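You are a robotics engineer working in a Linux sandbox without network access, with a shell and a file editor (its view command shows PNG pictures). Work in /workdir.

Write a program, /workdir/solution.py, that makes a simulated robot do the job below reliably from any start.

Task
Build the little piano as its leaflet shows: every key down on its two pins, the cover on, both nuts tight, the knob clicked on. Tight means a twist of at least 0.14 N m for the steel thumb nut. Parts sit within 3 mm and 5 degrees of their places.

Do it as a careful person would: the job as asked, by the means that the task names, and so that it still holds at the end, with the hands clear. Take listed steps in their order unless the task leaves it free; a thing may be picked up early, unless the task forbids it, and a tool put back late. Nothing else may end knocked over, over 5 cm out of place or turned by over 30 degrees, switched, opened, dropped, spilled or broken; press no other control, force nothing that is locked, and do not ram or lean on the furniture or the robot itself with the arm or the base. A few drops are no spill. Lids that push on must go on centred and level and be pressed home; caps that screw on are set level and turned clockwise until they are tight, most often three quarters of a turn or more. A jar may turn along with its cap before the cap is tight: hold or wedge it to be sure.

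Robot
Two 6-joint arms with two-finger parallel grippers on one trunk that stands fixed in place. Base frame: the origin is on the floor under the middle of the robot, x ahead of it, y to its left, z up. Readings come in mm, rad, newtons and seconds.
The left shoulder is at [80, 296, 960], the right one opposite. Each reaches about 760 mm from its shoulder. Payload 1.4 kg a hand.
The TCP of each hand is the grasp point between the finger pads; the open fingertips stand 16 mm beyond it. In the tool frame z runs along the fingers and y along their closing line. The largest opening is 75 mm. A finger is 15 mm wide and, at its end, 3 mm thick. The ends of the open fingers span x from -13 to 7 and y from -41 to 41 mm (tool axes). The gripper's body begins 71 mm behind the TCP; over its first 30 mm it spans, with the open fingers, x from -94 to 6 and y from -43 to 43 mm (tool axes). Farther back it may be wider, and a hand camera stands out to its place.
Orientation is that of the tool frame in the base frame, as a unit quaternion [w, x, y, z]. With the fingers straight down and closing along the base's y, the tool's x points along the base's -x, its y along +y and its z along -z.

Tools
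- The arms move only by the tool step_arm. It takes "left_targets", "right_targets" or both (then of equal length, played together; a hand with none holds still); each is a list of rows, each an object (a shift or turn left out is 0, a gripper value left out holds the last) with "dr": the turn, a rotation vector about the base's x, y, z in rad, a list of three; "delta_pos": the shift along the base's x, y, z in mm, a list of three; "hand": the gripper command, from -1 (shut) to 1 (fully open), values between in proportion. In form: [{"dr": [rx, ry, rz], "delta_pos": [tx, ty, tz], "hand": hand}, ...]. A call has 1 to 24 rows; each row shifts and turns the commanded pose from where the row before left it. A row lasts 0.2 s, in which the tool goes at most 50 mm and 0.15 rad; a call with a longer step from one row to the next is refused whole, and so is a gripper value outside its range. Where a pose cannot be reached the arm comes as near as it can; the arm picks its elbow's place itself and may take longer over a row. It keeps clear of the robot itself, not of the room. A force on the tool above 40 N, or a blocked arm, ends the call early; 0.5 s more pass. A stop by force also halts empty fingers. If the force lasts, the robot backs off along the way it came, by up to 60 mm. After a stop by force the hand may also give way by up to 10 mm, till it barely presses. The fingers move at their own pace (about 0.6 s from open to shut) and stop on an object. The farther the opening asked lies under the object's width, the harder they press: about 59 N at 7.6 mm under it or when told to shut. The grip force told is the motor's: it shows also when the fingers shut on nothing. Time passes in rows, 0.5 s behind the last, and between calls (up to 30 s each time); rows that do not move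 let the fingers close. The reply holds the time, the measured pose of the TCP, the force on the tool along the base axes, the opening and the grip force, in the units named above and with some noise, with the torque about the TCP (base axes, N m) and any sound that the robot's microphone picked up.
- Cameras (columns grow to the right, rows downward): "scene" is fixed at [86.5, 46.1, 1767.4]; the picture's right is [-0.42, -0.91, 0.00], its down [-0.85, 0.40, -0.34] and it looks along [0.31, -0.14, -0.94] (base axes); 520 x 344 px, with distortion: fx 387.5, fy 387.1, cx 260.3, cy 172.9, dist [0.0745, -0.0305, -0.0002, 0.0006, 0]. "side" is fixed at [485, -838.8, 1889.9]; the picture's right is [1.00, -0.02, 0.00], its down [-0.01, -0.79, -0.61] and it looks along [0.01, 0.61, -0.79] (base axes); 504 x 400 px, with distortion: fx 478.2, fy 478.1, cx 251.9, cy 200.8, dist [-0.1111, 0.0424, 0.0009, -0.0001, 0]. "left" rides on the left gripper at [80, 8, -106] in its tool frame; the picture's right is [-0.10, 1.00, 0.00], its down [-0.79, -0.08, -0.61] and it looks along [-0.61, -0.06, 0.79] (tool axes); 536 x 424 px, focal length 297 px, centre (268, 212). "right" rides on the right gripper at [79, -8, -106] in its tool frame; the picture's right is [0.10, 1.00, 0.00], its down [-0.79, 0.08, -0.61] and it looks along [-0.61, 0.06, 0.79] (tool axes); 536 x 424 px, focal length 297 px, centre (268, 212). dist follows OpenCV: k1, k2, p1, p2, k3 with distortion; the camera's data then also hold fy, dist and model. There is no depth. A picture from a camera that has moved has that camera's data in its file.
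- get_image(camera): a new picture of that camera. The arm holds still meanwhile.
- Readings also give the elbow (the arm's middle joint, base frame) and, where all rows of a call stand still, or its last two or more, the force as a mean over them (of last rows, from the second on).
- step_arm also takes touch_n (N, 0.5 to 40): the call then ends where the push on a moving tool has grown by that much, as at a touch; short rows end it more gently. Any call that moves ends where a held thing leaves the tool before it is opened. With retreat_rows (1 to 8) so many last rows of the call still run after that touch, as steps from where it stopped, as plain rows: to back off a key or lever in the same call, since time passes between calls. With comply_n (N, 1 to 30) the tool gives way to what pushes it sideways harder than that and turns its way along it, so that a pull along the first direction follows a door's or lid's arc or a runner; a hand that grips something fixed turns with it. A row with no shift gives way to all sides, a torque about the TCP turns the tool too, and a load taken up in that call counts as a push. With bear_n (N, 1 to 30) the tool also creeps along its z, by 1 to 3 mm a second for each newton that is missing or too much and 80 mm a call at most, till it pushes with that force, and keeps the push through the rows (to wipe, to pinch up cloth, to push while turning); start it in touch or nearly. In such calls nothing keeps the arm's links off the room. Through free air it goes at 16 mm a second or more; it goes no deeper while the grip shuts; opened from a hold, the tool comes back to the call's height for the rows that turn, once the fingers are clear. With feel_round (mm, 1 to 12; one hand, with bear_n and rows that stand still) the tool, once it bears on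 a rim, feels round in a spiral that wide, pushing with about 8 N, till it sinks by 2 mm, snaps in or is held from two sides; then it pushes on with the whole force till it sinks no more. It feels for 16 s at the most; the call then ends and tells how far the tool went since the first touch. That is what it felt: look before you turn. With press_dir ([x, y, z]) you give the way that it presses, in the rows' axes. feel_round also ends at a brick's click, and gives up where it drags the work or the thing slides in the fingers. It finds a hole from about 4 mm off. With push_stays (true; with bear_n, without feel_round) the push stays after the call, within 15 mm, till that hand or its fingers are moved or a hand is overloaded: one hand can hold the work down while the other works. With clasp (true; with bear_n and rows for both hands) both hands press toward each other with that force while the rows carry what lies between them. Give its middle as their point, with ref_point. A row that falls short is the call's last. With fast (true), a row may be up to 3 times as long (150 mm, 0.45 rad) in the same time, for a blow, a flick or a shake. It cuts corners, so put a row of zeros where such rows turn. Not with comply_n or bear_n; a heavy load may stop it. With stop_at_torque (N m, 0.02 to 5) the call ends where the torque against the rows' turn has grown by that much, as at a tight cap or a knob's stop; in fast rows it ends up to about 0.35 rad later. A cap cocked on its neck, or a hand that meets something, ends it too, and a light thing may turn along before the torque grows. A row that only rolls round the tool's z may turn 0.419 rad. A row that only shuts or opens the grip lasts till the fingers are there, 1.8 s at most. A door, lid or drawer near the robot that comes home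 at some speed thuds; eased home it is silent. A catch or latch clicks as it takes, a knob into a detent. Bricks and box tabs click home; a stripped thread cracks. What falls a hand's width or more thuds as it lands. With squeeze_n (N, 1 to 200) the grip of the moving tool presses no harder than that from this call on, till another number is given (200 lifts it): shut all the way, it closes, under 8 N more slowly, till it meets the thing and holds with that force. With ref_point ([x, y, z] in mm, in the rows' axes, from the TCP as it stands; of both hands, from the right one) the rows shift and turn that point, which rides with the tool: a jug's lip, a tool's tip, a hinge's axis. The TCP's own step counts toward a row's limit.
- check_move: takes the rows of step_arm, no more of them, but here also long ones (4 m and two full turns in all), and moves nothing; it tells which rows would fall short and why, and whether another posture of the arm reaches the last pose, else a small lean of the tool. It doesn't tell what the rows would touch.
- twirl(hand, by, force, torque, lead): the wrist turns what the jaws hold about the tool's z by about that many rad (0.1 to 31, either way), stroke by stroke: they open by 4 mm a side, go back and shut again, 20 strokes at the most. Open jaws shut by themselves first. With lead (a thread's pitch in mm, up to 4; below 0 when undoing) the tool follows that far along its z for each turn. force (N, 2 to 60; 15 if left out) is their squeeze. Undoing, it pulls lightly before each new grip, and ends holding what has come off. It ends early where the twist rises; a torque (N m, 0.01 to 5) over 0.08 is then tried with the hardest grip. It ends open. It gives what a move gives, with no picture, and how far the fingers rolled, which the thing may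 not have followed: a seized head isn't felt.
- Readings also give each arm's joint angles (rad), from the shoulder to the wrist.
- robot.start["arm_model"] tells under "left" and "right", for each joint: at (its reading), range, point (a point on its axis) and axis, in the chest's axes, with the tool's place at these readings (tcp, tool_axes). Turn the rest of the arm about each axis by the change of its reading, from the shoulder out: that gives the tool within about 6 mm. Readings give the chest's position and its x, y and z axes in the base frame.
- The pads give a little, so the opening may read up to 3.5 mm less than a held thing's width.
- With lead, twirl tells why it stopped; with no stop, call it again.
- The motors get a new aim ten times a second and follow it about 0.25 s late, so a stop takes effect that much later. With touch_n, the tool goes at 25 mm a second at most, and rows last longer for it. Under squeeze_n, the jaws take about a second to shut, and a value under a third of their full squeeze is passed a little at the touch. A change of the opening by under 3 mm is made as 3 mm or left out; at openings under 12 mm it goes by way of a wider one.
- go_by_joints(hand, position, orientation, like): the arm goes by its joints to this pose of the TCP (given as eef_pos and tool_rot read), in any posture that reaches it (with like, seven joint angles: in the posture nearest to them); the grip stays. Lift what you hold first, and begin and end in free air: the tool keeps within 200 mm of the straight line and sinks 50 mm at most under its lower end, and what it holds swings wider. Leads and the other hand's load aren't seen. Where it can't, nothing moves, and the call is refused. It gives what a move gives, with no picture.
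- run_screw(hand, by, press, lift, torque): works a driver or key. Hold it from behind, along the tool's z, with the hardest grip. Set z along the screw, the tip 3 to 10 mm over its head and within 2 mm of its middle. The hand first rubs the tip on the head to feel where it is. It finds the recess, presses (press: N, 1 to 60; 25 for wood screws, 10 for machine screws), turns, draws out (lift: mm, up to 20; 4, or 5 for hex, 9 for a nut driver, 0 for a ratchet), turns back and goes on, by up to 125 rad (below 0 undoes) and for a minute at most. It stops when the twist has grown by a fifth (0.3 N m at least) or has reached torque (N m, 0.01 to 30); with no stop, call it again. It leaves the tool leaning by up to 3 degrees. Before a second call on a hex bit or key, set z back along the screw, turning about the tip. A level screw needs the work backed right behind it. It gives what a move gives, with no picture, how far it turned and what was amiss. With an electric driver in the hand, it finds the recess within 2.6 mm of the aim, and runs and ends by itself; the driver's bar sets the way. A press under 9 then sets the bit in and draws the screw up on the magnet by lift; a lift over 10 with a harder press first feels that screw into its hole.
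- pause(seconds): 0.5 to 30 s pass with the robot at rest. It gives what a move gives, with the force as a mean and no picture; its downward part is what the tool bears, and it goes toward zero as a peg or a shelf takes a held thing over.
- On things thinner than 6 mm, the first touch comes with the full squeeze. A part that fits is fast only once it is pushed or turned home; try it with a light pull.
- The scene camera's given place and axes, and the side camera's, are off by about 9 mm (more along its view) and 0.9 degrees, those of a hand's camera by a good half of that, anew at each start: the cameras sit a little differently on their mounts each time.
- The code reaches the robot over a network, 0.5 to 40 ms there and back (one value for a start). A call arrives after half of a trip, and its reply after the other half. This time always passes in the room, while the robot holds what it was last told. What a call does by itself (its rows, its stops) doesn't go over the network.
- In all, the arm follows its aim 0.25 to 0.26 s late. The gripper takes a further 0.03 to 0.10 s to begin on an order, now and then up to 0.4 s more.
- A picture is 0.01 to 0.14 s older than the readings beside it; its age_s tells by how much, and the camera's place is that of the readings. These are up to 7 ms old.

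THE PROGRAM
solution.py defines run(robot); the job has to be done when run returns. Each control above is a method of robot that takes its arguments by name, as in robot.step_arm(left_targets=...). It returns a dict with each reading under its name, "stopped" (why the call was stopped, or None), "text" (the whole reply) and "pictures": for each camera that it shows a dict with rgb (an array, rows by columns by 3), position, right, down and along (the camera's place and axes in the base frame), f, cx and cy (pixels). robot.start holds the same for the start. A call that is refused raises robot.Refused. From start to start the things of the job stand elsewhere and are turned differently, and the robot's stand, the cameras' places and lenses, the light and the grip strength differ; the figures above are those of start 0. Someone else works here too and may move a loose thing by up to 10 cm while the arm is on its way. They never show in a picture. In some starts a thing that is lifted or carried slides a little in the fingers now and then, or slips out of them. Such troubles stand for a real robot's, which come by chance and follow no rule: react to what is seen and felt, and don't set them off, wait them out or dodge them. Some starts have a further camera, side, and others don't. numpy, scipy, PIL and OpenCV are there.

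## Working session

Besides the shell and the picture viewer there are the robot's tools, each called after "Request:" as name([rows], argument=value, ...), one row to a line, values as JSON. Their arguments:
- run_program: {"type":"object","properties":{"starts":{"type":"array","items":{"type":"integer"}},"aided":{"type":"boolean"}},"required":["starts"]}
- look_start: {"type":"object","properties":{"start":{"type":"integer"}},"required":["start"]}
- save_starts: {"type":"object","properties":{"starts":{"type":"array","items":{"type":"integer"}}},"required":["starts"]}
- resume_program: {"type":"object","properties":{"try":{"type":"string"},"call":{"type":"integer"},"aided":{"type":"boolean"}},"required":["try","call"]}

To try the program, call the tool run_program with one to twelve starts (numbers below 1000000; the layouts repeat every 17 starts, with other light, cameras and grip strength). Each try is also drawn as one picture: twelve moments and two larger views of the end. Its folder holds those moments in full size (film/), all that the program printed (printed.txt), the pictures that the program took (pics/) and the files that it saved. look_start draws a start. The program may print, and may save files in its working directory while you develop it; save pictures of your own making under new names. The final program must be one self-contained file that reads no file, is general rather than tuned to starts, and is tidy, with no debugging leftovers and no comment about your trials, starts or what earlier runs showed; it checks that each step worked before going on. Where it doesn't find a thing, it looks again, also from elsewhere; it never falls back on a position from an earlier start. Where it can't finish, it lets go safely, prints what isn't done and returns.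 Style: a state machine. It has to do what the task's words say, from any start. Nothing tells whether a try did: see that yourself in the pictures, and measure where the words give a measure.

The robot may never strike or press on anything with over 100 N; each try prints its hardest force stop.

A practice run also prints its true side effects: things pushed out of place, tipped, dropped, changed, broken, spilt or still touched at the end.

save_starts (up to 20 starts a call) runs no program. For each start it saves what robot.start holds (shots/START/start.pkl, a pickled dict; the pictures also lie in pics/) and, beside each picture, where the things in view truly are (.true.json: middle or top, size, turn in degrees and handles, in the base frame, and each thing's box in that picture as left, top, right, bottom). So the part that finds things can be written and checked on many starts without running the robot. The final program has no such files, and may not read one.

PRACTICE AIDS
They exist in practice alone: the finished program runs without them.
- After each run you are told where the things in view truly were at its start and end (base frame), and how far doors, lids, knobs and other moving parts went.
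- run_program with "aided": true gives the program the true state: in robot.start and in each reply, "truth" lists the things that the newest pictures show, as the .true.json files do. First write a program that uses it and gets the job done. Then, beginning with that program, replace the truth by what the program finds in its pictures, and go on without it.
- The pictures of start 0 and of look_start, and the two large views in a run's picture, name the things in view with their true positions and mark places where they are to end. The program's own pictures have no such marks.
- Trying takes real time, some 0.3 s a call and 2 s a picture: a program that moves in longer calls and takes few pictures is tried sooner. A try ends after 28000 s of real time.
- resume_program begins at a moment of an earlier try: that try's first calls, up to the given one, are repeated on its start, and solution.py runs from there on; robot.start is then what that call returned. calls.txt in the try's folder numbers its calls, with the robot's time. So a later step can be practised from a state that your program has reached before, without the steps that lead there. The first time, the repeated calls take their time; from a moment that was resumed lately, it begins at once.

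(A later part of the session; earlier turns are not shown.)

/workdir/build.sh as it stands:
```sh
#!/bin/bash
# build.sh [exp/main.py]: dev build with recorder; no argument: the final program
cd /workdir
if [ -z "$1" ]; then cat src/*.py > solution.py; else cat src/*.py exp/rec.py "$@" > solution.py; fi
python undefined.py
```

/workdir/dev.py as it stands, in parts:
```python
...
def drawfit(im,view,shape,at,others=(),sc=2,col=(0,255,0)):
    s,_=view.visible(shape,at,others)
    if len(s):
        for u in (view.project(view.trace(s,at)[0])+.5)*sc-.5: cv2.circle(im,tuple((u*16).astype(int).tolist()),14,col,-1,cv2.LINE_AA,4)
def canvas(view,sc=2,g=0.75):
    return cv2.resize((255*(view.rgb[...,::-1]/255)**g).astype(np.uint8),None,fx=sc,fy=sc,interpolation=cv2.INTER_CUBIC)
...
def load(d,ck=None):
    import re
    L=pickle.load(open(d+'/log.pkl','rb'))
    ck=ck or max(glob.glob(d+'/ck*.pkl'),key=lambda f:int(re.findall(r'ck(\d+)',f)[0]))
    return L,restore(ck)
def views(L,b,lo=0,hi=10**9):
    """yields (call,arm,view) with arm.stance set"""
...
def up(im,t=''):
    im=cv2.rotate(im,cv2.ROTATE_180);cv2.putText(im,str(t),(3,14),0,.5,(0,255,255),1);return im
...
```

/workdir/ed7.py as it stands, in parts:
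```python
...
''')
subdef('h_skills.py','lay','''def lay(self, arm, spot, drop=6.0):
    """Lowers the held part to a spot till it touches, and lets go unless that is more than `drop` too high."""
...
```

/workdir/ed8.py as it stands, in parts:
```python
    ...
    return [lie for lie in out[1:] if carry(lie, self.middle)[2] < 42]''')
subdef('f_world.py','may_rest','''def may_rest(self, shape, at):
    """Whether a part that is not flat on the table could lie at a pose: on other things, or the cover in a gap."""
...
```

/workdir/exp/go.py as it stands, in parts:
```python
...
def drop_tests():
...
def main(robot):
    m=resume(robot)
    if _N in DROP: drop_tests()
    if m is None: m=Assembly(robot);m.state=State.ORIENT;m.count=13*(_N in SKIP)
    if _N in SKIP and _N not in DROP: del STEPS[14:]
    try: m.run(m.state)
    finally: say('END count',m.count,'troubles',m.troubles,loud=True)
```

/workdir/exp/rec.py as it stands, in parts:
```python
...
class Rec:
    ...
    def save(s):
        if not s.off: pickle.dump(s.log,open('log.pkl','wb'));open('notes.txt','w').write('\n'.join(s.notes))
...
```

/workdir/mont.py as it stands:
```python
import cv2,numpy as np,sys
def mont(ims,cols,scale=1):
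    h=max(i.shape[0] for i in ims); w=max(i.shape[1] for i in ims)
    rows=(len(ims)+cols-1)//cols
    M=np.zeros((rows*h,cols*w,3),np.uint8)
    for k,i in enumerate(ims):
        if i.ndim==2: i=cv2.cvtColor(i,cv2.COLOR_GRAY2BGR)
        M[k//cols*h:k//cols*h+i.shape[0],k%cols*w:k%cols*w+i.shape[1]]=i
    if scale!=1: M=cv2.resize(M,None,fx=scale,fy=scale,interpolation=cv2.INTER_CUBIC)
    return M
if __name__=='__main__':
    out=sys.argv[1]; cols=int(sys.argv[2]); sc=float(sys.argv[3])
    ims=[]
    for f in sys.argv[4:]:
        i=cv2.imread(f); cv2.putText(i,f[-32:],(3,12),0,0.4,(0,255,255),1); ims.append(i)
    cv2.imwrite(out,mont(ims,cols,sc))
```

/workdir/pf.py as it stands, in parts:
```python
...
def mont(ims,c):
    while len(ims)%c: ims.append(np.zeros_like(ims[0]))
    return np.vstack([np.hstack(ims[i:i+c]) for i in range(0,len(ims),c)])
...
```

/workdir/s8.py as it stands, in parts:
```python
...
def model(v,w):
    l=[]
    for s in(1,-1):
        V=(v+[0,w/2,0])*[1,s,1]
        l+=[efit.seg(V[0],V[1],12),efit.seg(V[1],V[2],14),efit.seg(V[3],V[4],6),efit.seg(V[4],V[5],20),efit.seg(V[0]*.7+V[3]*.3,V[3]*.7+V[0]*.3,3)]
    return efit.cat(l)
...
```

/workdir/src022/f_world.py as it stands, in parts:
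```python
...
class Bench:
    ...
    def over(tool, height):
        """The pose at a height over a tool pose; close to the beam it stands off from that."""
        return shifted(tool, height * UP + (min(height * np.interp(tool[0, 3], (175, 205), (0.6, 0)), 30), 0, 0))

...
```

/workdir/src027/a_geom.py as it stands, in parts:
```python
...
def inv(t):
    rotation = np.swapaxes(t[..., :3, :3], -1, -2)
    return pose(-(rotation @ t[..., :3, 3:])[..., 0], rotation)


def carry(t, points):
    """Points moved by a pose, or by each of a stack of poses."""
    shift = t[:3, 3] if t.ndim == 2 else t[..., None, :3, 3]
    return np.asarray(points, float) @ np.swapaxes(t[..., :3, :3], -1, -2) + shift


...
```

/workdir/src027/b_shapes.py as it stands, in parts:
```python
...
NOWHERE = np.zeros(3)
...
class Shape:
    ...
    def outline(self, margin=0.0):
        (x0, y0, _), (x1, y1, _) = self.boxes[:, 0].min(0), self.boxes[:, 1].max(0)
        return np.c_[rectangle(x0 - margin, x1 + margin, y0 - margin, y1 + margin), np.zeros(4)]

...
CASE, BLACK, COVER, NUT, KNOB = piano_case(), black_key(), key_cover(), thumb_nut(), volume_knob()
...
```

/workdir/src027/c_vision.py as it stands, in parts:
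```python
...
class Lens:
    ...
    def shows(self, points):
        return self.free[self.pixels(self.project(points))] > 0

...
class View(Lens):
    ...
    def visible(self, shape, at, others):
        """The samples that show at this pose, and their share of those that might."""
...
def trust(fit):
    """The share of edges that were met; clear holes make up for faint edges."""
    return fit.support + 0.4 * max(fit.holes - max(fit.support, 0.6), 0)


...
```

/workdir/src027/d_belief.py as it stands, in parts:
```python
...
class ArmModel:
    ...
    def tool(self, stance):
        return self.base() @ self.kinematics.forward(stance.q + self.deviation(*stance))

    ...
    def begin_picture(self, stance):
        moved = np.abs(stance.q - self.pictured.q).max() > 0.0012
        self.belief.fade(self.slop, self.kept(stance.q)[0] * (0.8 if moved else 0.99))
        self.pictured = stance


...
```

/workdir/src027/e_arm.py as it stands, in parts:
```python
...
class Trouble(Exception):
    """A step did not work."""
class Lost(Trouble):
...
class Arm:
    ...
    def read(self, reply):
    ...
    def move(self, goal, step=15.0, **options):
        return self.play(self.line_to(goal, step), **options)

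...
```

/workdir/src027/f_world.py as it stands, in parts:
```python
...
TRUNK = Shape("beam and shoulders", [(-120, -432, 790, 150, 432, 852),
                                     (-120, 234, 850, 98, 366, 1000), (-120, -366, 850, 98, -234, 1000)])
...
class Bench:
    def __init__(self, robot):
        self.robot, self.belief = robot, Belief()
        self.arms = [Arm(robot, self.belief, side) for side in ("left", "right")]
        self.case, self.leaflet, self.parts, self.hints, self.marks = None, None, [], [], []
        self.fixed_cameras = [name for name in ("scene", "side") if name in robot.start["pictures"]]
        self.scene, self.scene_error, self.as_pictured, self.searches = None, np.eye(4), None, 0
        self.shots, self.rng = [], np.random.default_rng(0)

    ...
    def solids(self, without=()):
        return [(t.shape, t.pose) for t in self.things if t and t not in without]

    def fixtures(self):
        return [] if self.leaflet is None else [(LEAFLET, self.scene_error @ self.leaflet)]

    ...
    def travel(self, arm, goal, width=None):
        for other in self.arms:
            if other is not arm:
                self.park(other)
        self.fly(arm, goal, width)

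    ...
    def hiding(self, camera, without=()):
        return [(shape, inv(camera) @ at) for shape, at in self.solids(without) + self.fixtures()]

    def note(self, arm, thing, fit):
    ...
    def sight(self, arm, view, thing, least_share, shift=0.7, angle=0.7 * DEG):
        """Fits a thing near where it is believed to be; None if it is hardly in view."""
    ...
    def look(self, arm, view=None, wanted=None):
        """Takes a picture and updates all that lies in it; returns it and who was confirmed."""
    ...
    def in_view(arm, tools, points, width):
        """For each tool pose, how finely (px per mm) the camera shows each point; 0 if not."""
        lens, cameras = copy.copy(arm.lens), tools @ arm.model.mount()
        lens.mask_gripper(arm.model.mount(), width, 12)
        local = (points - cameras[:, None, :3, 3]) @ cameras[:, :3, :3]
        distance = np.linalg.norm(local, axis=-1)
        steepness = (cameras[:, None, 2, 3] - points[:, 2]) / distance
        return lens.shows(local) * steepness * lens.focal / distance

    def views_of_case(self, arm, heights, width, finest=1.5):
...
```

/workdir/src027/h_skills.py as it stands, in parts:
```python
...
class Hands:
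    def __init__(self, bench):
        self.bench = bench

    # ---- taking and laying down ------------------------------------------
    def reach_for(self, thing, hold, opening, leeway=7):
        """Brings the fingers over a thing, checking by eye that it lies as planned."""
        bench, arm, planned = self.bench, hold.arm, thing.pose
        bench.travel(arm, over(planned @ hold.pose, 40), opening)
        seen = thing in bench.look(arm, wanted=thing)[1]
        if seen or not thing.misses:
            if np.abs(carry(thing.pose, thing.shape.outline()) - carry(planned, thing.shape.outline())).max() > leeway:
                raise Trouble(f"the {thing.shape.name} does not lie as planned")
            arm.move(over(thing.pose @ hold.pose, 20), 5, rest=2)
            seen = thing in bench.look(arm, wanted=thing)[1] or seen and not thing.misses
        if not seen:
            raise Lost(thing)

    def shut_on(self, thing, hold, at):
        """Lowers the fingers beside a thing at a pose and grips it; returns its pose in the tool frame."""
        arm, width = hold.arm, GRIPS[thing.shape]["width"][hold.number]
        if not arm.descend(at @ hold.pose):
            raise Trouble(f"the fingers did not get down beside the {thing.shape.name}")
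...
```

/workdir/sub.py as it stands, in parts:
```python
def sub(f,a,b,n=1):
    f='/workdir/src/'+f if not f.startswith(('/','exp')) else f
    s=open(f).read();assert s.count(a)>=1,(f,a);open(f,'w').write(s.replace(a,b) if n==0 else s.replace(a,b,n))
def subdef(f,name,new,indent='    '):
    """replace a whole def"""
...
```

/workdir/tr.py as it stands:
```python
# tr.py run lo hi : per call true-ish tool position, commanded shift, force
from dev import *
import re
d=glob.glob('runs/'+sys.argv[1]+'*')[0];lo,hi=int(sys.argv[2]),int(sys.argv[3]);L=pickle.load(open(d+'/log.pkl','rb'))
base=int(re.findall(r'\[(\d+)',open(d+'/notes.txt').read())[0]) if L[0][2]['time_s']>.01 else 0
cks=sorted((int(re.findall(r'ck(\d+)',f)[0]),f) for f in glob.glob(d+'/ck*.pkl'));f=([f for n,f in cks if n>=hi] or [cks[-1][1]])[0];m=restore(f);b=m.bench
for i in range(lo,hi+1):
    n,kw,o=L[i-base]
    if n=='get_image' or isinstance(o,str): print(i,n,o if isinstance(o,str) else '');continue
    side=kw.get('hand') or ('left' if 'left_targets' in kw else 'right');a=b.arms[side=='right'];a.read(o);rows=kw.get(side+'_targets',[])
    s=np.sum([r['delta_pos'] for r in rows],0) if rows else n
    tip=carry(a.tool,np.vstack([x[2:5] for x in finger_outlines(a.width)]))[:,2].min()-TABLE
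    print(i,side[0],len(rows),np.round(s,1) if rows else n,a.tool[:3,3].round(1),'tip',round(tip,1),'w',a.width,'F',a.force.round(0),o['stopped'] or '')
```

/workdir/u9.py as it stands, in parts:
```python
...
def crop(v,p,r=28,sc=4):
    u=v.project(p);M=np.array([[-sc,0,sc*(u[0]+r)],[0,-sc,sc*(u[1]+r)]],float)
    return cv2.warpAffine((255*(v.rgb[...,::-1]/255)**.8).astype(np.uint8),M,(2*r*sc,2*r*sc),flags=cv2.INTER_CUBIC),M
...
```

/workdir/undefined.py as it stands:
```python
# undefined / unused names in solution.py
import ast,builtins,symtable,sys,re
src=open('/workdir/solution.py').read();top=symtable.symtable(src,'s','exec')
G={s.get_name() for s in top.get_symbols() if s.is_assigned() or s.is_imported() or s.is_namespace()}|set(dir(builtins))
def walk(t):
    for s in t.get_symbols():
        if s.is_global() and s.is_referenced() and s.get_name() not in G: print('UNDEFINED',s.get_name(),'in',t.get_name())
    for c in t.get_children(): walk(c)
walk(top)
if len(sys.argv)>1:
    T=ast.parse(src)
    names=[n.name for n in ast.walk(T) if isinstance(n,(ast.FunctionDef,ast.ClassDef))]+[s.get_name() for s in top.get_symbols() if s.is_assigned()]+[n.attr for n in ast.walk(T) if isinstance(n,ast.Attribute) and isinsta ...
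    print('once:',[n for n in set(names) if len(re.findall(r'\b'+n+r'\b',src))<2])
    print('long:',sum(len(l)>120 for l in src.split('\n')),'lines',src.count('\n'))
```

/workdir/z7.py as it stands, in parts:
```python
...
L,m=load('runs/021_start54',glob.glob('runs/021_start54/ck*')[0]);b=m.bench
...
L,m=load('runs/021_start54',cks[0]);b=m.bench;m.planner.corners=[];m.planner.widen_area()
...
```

```bash
cd /workdir && cat > z9.py <<'EOF'
from dev import *
d='027_start110';L,m=load('runs/'+d,glob.glob(f'runs/{d}/ck1663_*')[0]);b=m.bench
k=[t for t in b.parts if t.shape is KNOB][0];ims=[]
for i,a,v in views(L,b,1664,1674):
    a.model.begin_picture(a.stance)
    samples,share=v.visible(k.shape,inv(a.camera)@k.pose,b.hiding(a.camera,[k]))
    fit=b.sight(a,v,k,0.2);print(i,a.side,a.tool[:3,3].round(),len(samples),round(share,2),fit and (round(trust(fit),2),round(fit.seen,2)),k.misses)
    im=canvas(v,1.3);drawfit(im,v,KNOB,inv(a.camera)@k.pose,sc=1.3);ims.append(up(im,i))
cv2.imwrite('v/a.png',mont(ims,2))
EOF
python z9.py; python tr.py 027_start110 1664 1668
```

```text
1666 left [201. 143. 798.] 24 1.0 (np.float64(0.68), np.float64(1.0)) 0
1668 left [187. 143. 778.] 39 1.0 (np.float64(0.07), np.float64(1.0)) 0
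1670 left [244.  30. 865.] 42 1.0 (np.float64(0.78), np.float64(1.0)) 0
1672 left [201. 151. 868.] 39 1.0 (np.float64(0.09), np.float64(1.0)) 0
1674 left [255. 120. 932.] 29 1.0 (np.float64(0.87), np.float64(1.0)) 0
1664 l 24 [-149.3  103.9  -41.6] [201.9 143.4 797.7] tip 44.5 w 37.7 F [-1.  1.  1.] 
1665 l 1 [0 0 0] [201.5 143.  797.7] tip 44.4 w 37.7 F [-0.  1.  0.] 
1666 get_image 
1667 l 8 [-16.2  -0.9 -20.1] [186.6 142.5 777.7] tip 24.6 w 37.7 F [0. 0. 1.] 
1668 get_image 
```

View /workdir/v/a.png

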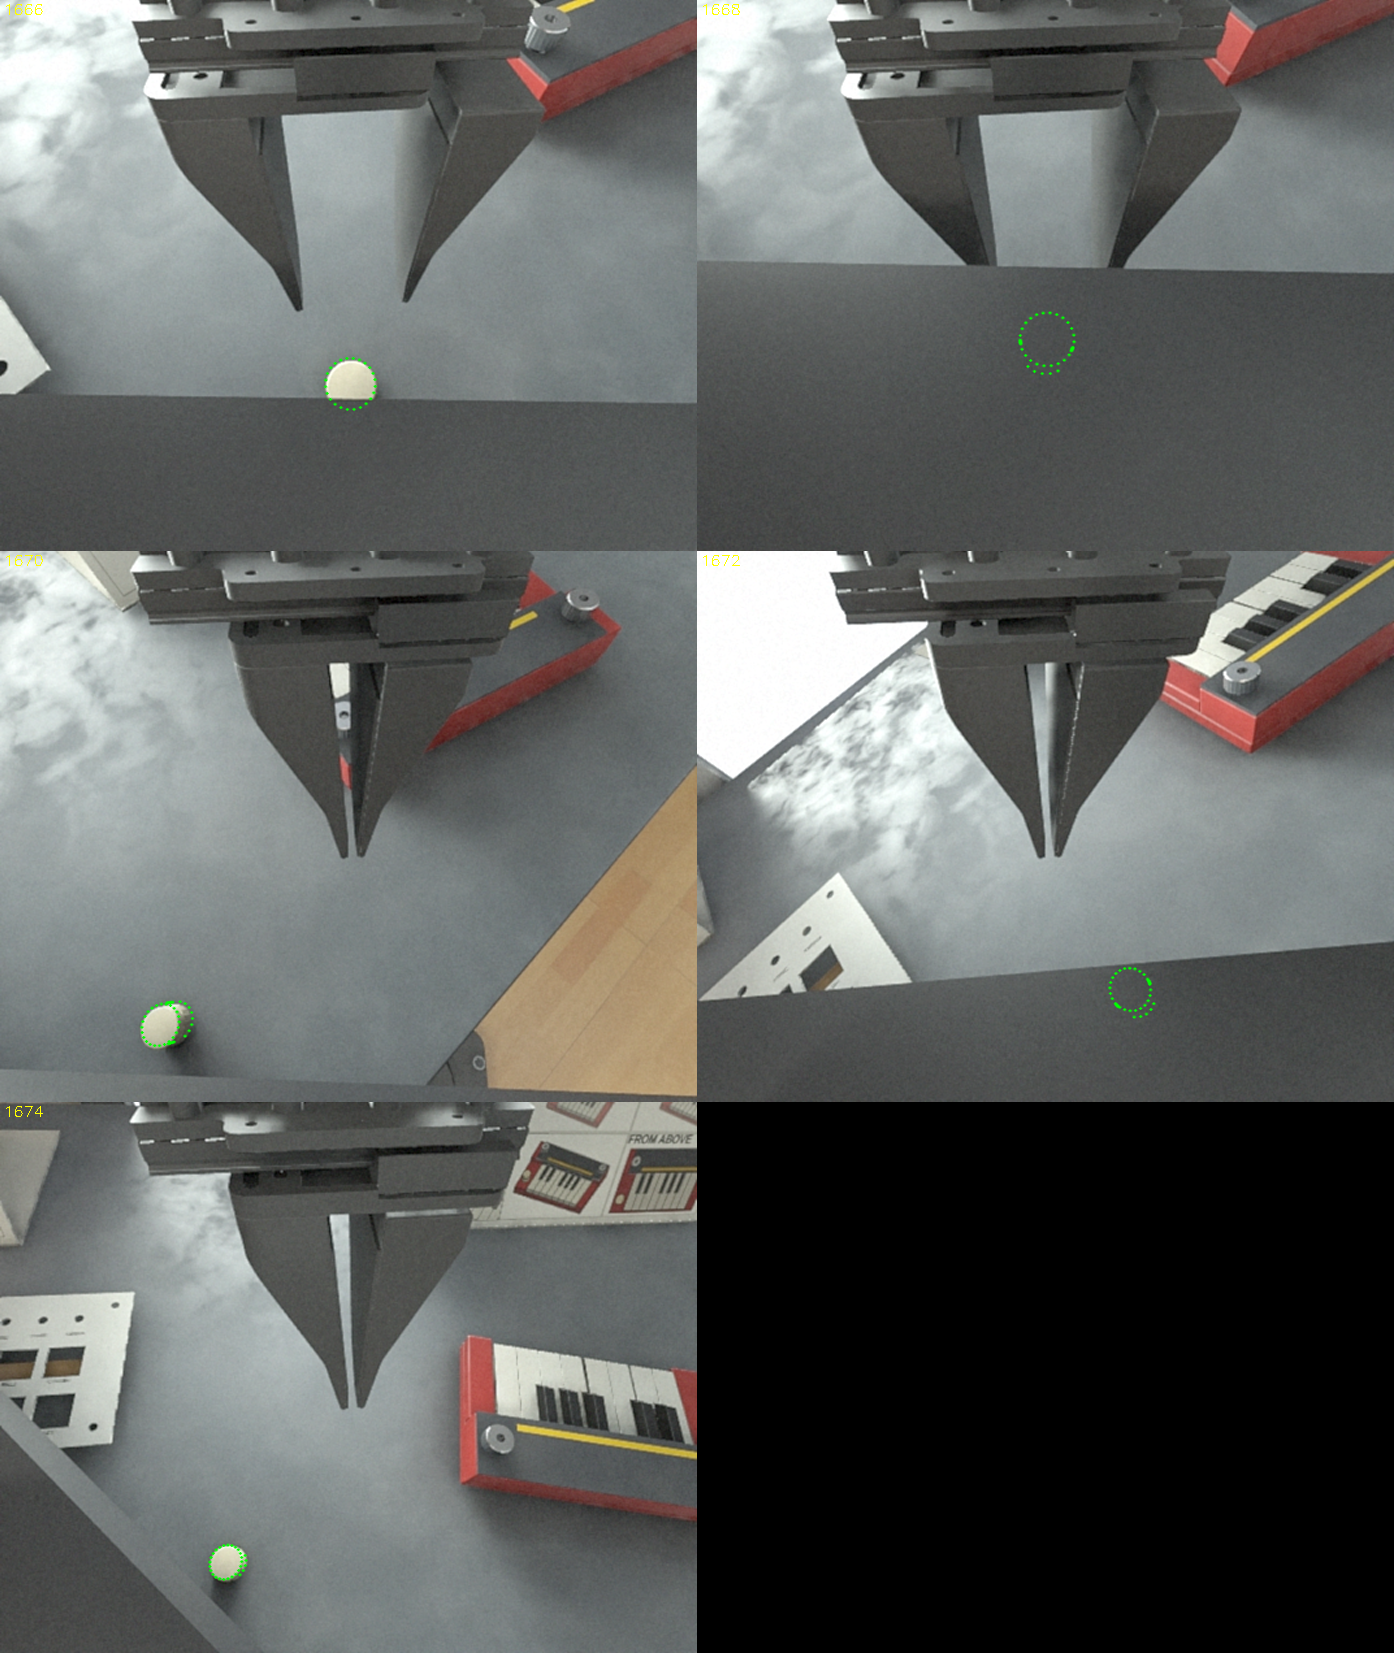

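```bash
cd /workdir && cat > ed10.py <<'EOF'
from sub import *
sub('f_world.py','''        return [(shape, inv(camera) @ at) for shape, at in self.solids(without) + self.fixtures()]
''','''        solids = self.solids(without) + self.fixtures() + [(TRUNK, np.eye(4))]
        return [(shape, inv(camera) @ at) for shape, at in solids]
''')
sub('f_world.py','''        steepness = (cameras[:, None, 2, 3] - points[:, 2]) / distance
        return lens.shows(local) * steepness * lens.focal / distance
''','''        rays, (beam_front, _, beam_top) = cameras[:, None, :3, 3] - points, TRUNK.boxes[0, 1]
        past_beam = points[:, 0] + rays[..., 0] * np.minimum((beam_top - points[:, 2]) / rays[..., 2], 1) > beam_front
        return lens.shows(local) * past_beam * rays[..., 2] * lens.focal / distance ** 2
''')
subdef('h_skills.py','reach_for','''def reach_for(self, thing, hold, opening, leeway=7):
    """Brings the fingers over a thing, checking by eye that it lies as planned.

    A thing that was just missed, and then found in the same place, merely does not show from there.
    """
    bench, arm, planned = self.bench, hold.arm, thing.pose
    hidden, self.missed_at = np.linalg.norm(thing.middle - self.missed_at) < 8, NOWHERE
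    bench.travel(arm, over(planned @ hold.pose, 40), opening)
    seen = thing in bench.look(arm, wanted=thing)[1]
    if seen or hidden or not thing.misses:
        if np.abs(carry(thing.pose, thing.shape.outline()) - carry(planned, thing.shape.outline())).max() > leeway:
            raise Trouble(f"the {thing.shape.name} does not lie as planned")
        arm.move(over(thing.pose @ hold.pose, 20), 5, rest=2)
        seen = thing in bench.look(arm, wanted=thing)[1] or seen and not thing.misses
    if not seen and not hidden:
        self.missed_at = thing.middle
        raise Lost(thing)''')
sub('h_skills.py','''    def __init__(self, bench):
        self.bench = bench

    # ---- taking''','''    def __init__(self, bench):
        self.bench, self.missed_at = bench, NOWHERE

    # ---- taking''')
s=open('/workdir/exp/go.py').read()
s=s.replace("    if _N in DROP: drop_tests()\n","    if m is not None: m.hands.__dict__.setdefault('missed_at',NOWHERE)\n    if _N in DROP: drop_tests()\n")
open('/workdir/exp/go.py','w').write(s)
EOF
python ed10.py && ./build.sh exp/go.py && awk 'length>120' src/*.py; python z9.py; timeout 300 python z5.py 026_start1045 210 110 120 600 -300 | cut -c1-200; cat z7.py | head -30
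```

```text
1666 left [201. 143. 798.] 22 0.92 (np.float64(0.8), np.float64(0.83)) 0
1668 left [187. 143. 778.] 0 0.0 None 0
1670 left [244.  30. 865.] 42 1.0 (np.float64(0.78), np.float64(1.0)) 0
1672 left [201. 151. 868.] 6 0.15 None 0
1674 left [255. 120. 932.] 29 1.0 (np.float64(0.87), np.float64(1.0)) 0
['cover'] 16
112 274 3.6 new [] hints [('cover', [648.0, -285.0, 734.0]), ('cover', [648.0, -285.0, 734.0]), ('cover', [619.0, -254.0, 755.0])] []
115 256 1.7 new [('cover', True)] hints [] [([647.3, -285.2, 734.7], 12.5, False, 0)]
119 331 0.2 new [] hints [] [([647.0, -285.4, 734.6], 12.5, True, 0)]
# smoke test: kinematic fake robot, pictures from a log; exercises code paths for exceptions only
from dev import *
L,m=load('runs/021_start54',glob.glob('runs/021_start54/ck*')[0]);b=m.bench
m.planner.corners=[];m.planner.widen_area()
import re
cks=sorted(glob.glob('runs/021_start54/ck*'),key=lambda f:int(re.findall(r'ck(\d+)',f)[0]))
L,m=load('runs/021_start54',cks[0]);b=m.bench;m.planner.corners=[];m.planner.widen_area()
class Kin:
    def __init__(s): s.aim={a.side:a.kinematics.forward(a.aim) for a in b.arms};s.w={a.side:a.width for a in b.arms};s.n=0
    def rep(s):
        o={'stopped':None,'text':'','time_s':0}
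        for k,T in s.aim.items():
            x,y,z,w=Rotation.from_matrix(T[:3,:3]).as_quat();o.update({k+'_eef_pos':T[:3,3],k+'_tool_rot':[w,x,y,z],k+'_width':s.w[k],k+'_wrist_force':[0,0,0],k+'_wrist_torque':[0,0,0]})
        return o
    def step_arm(s,**kw):
        s.n+=1
        for k in s.aim:
            for r in kw.get(k+'_targets',[]):
                s.aim[k]=pose(s.aim[k][:3,3]+r['delta_pos'],rot_exp(r.get('dr',[0,0,0]))@s.aim[k][:3,:3])
                if 'hand' in r:
                    s.w[k]=(r['hand']+1)*37.5
                    if s.w[k]<1 and m.plan and m.state in(State.MOUNT,State.FERRY): s.w[k]=GRIPS[m.plan[0].shape]['width'][m.plan[1].number]-1
                    if s.w[k]<1 and m.state is State.MOVE_CASE: s.w[k]=GRIPS[CASE]['width'][m.plan[0].number]-1
                    if s.w[k]<1 and m.state is State.TIGHTEN: s.w[k]=20
        return s.rep()
    def pause(s,**k): return s.rep()
    def get_image(s,camera): return {'pictures':L[0][2]['pictures']}
R=Kin();b.robot=R
for a in b.arms: a.robot=R
look=Bench.look
```

Request:
resume_program(try="027_start110", call=1663)

```text
start 110: the program ran to its end; ended at 2757 s after 97 calls; force stops 0; side effects: none; picture: runs/028_start110/film.png
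truly, at the start (base frame, mm): red piano case middle [524.0, -9.0, 766.0], turned 135.0 degrees; white piano key middle [361.0, -181.0, 746.0], turned -135.0 degrees; white piano key middle [308.0, -29.0, 746.0], turned -38.0 degrees; white piano key middle [505.0, -230.0, 746.0], turned 156.0 degrees; white piano key middle [237.0, 35.0, 746.0], turned -46.0 degrees; white piano key middle [597.0, -258.0, 746.0], turned -38.0 degrees; white piano key middle [457.0, -156.0, 746.0], turned -41.0 degrees; white piano key middle [275.0, 7.0, 746.0], turned -49.0 degrees; white piano key middle [383.0, -94.0, 746.0], turned 5.0 degrees; black piano key middle [347.0, 119.0, 750.0], turned -48.0 degrees; black piano key middle [533.0, 152.0, 750.0], turned 82.0 degrees; black piano key middle [299.0, 239.0, 750.0], turned -32.0 degrees; black piano key middle [375.0, 325.0, 750.0], turned -104.0 degrees; black piano key middle [202.0, 193.0, 750.0], turned 24.0 degrees; grey key cover middle [681.0, -270.0, 747.0], turned -135.0 degrees; steel thumb nut middle [673.0, -188.0, 747.0], turned 0.0 degrees
truly, at the end (base frame, mm): red piano case middle [449.0, -28.0, 766.0], turned 120.0 degrees; white piano key middle [484.0, -85.0, 760.0], turned 120.0 degrees; white piano key middle [441.0, -12.0, 760.0], turned 121.0 degrees; white piano key middle [462.0, -49.0, 760.0], turned 120.0 degrees; white piano key middle [452.0, -31.0, 760.0], turned 120.0 degrees; white piano key middle [430.0, 6.0, 760.0], turned 121.0 degrees; white piano key middle [473.0, -67.0, 760.0], turned 119.0 degrees; white piano key middle [420.0, 24.0, 760.0], turned 121.0 degrees; white piano key middle [409.0, 42.0, 760.0], turned 121.0 degrees; black piano key middle [462.0, -86.0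, 764.0], turned 119.0 degrees; black piano key middle [431.0, -31.0, 764.0], turned 119.0 degrees; black piano key middle [452.0, -67.0, 764.0], turned 119.0 degrees; black piano key middle [409.0, 5.0, 764.0], turned 120.0 degrees; black piano key middle [420.0, -13.0, 764.0], turned 121.0 degrees; grey key cover middle [409.0, -42.0, 774.0], turned 120.0 degrees; steel thumb nut middle [457.0, -126.0, 788.0], turned 121.0 degrees
[1760 152s] END count 17 troubles 0
```

```bash
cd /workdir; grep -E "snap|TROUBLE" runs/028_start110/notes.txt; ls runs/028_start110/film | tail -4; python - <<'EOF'
from PIL import Image
im=Image.open('/workdir/runs/028_start110/film.png');print(im.size)
w,h=im.size;im.crop((0,int(h*.55),w,h)).save('/workdir/v/a.png')
EOF
```

```text
[1755 144s]   snap True snap
08_1545s.png
09_1906s.png
10_2347s.png
11_2757s.png
(1280, 1000)
```

View /workdir/v/a.png

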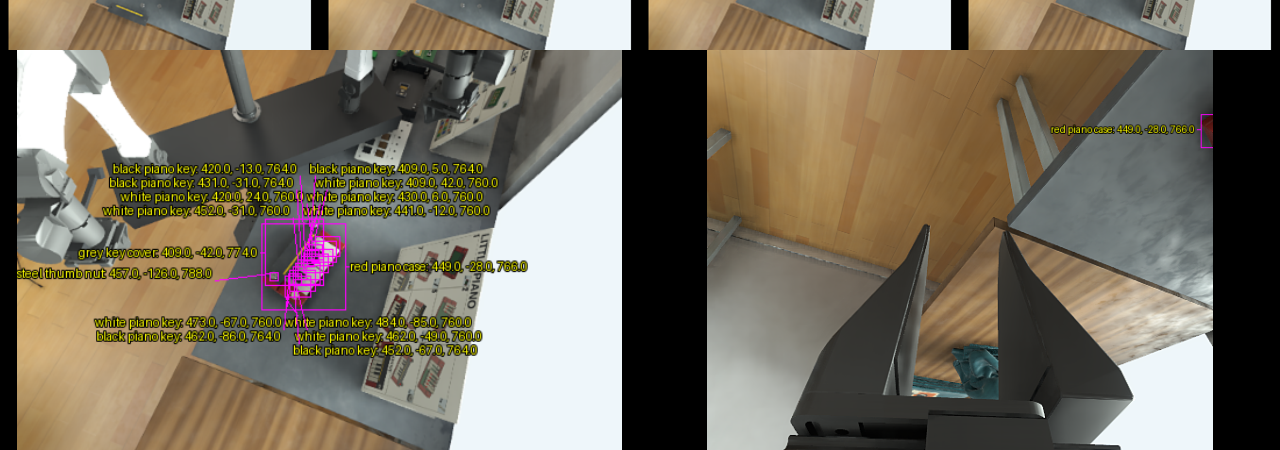

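```bash
cd /workdir && ./build.sh && cp solution.py final029.py && rm -rf src029 && cp -r src src029 && awk 'length>120' solution.py | wc -l && grep -nE "open\(|pickle|truth|say\(|REC" solution.py | head; python -c "import ast;ast.parse(open('solution.py').read());print('parsed')"; sed -n 1,32p solution.py
```

```text
0
445:DIRECTIONS = 16
536:                         for k in range(DIRECTIONS)])
539:        k = np.round(np.arctan2(normal[..., 1], normal[..., 0]) * DIRECTIONS / (2 * math.pi)).astype(int)
parsed
"""Builds the little piano: eight white keys, five black keys, the cover, two nuts and the knob.

The hand cameras fit edge models to the kit, and one filter learns from these fits both where
the things lie and how the arms truly stand. A state machine then takes the leaflet's steps in
their order, checks each by eye or by feel, and mends what went wrong before it goes on.
"""
import contextlib
import copy
import enum
import itertools
import math
from collections import namedtuple

import cv2
import numpy as np
from scipy.spatial import ConvexHull
from scipy.spatial.transform import Rotation

# --------------------------------------------------------------------------
# Rigid motions (4 x 4 matrices, mm and rad)
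# --------------------------------------------------------------------------
DEG = math.pi / 180
UP = np.array([0.0, 0.0, 1.0])
FINGERS_DOWN = np.diag([-1.0, 1.0, -1.0])


def turn(axis, angle):
    """Rotation matrices about axis 0, 1 or 2; angle may be an array."""
    c, s = np.cos(angle), np.sin(angle)
    i, j = (axis + 1) % 3, (axis + 2) % 3
    out = np.zeros(np.shape(c) + (3, 3))
    out[..., axis, axis] = 1
```

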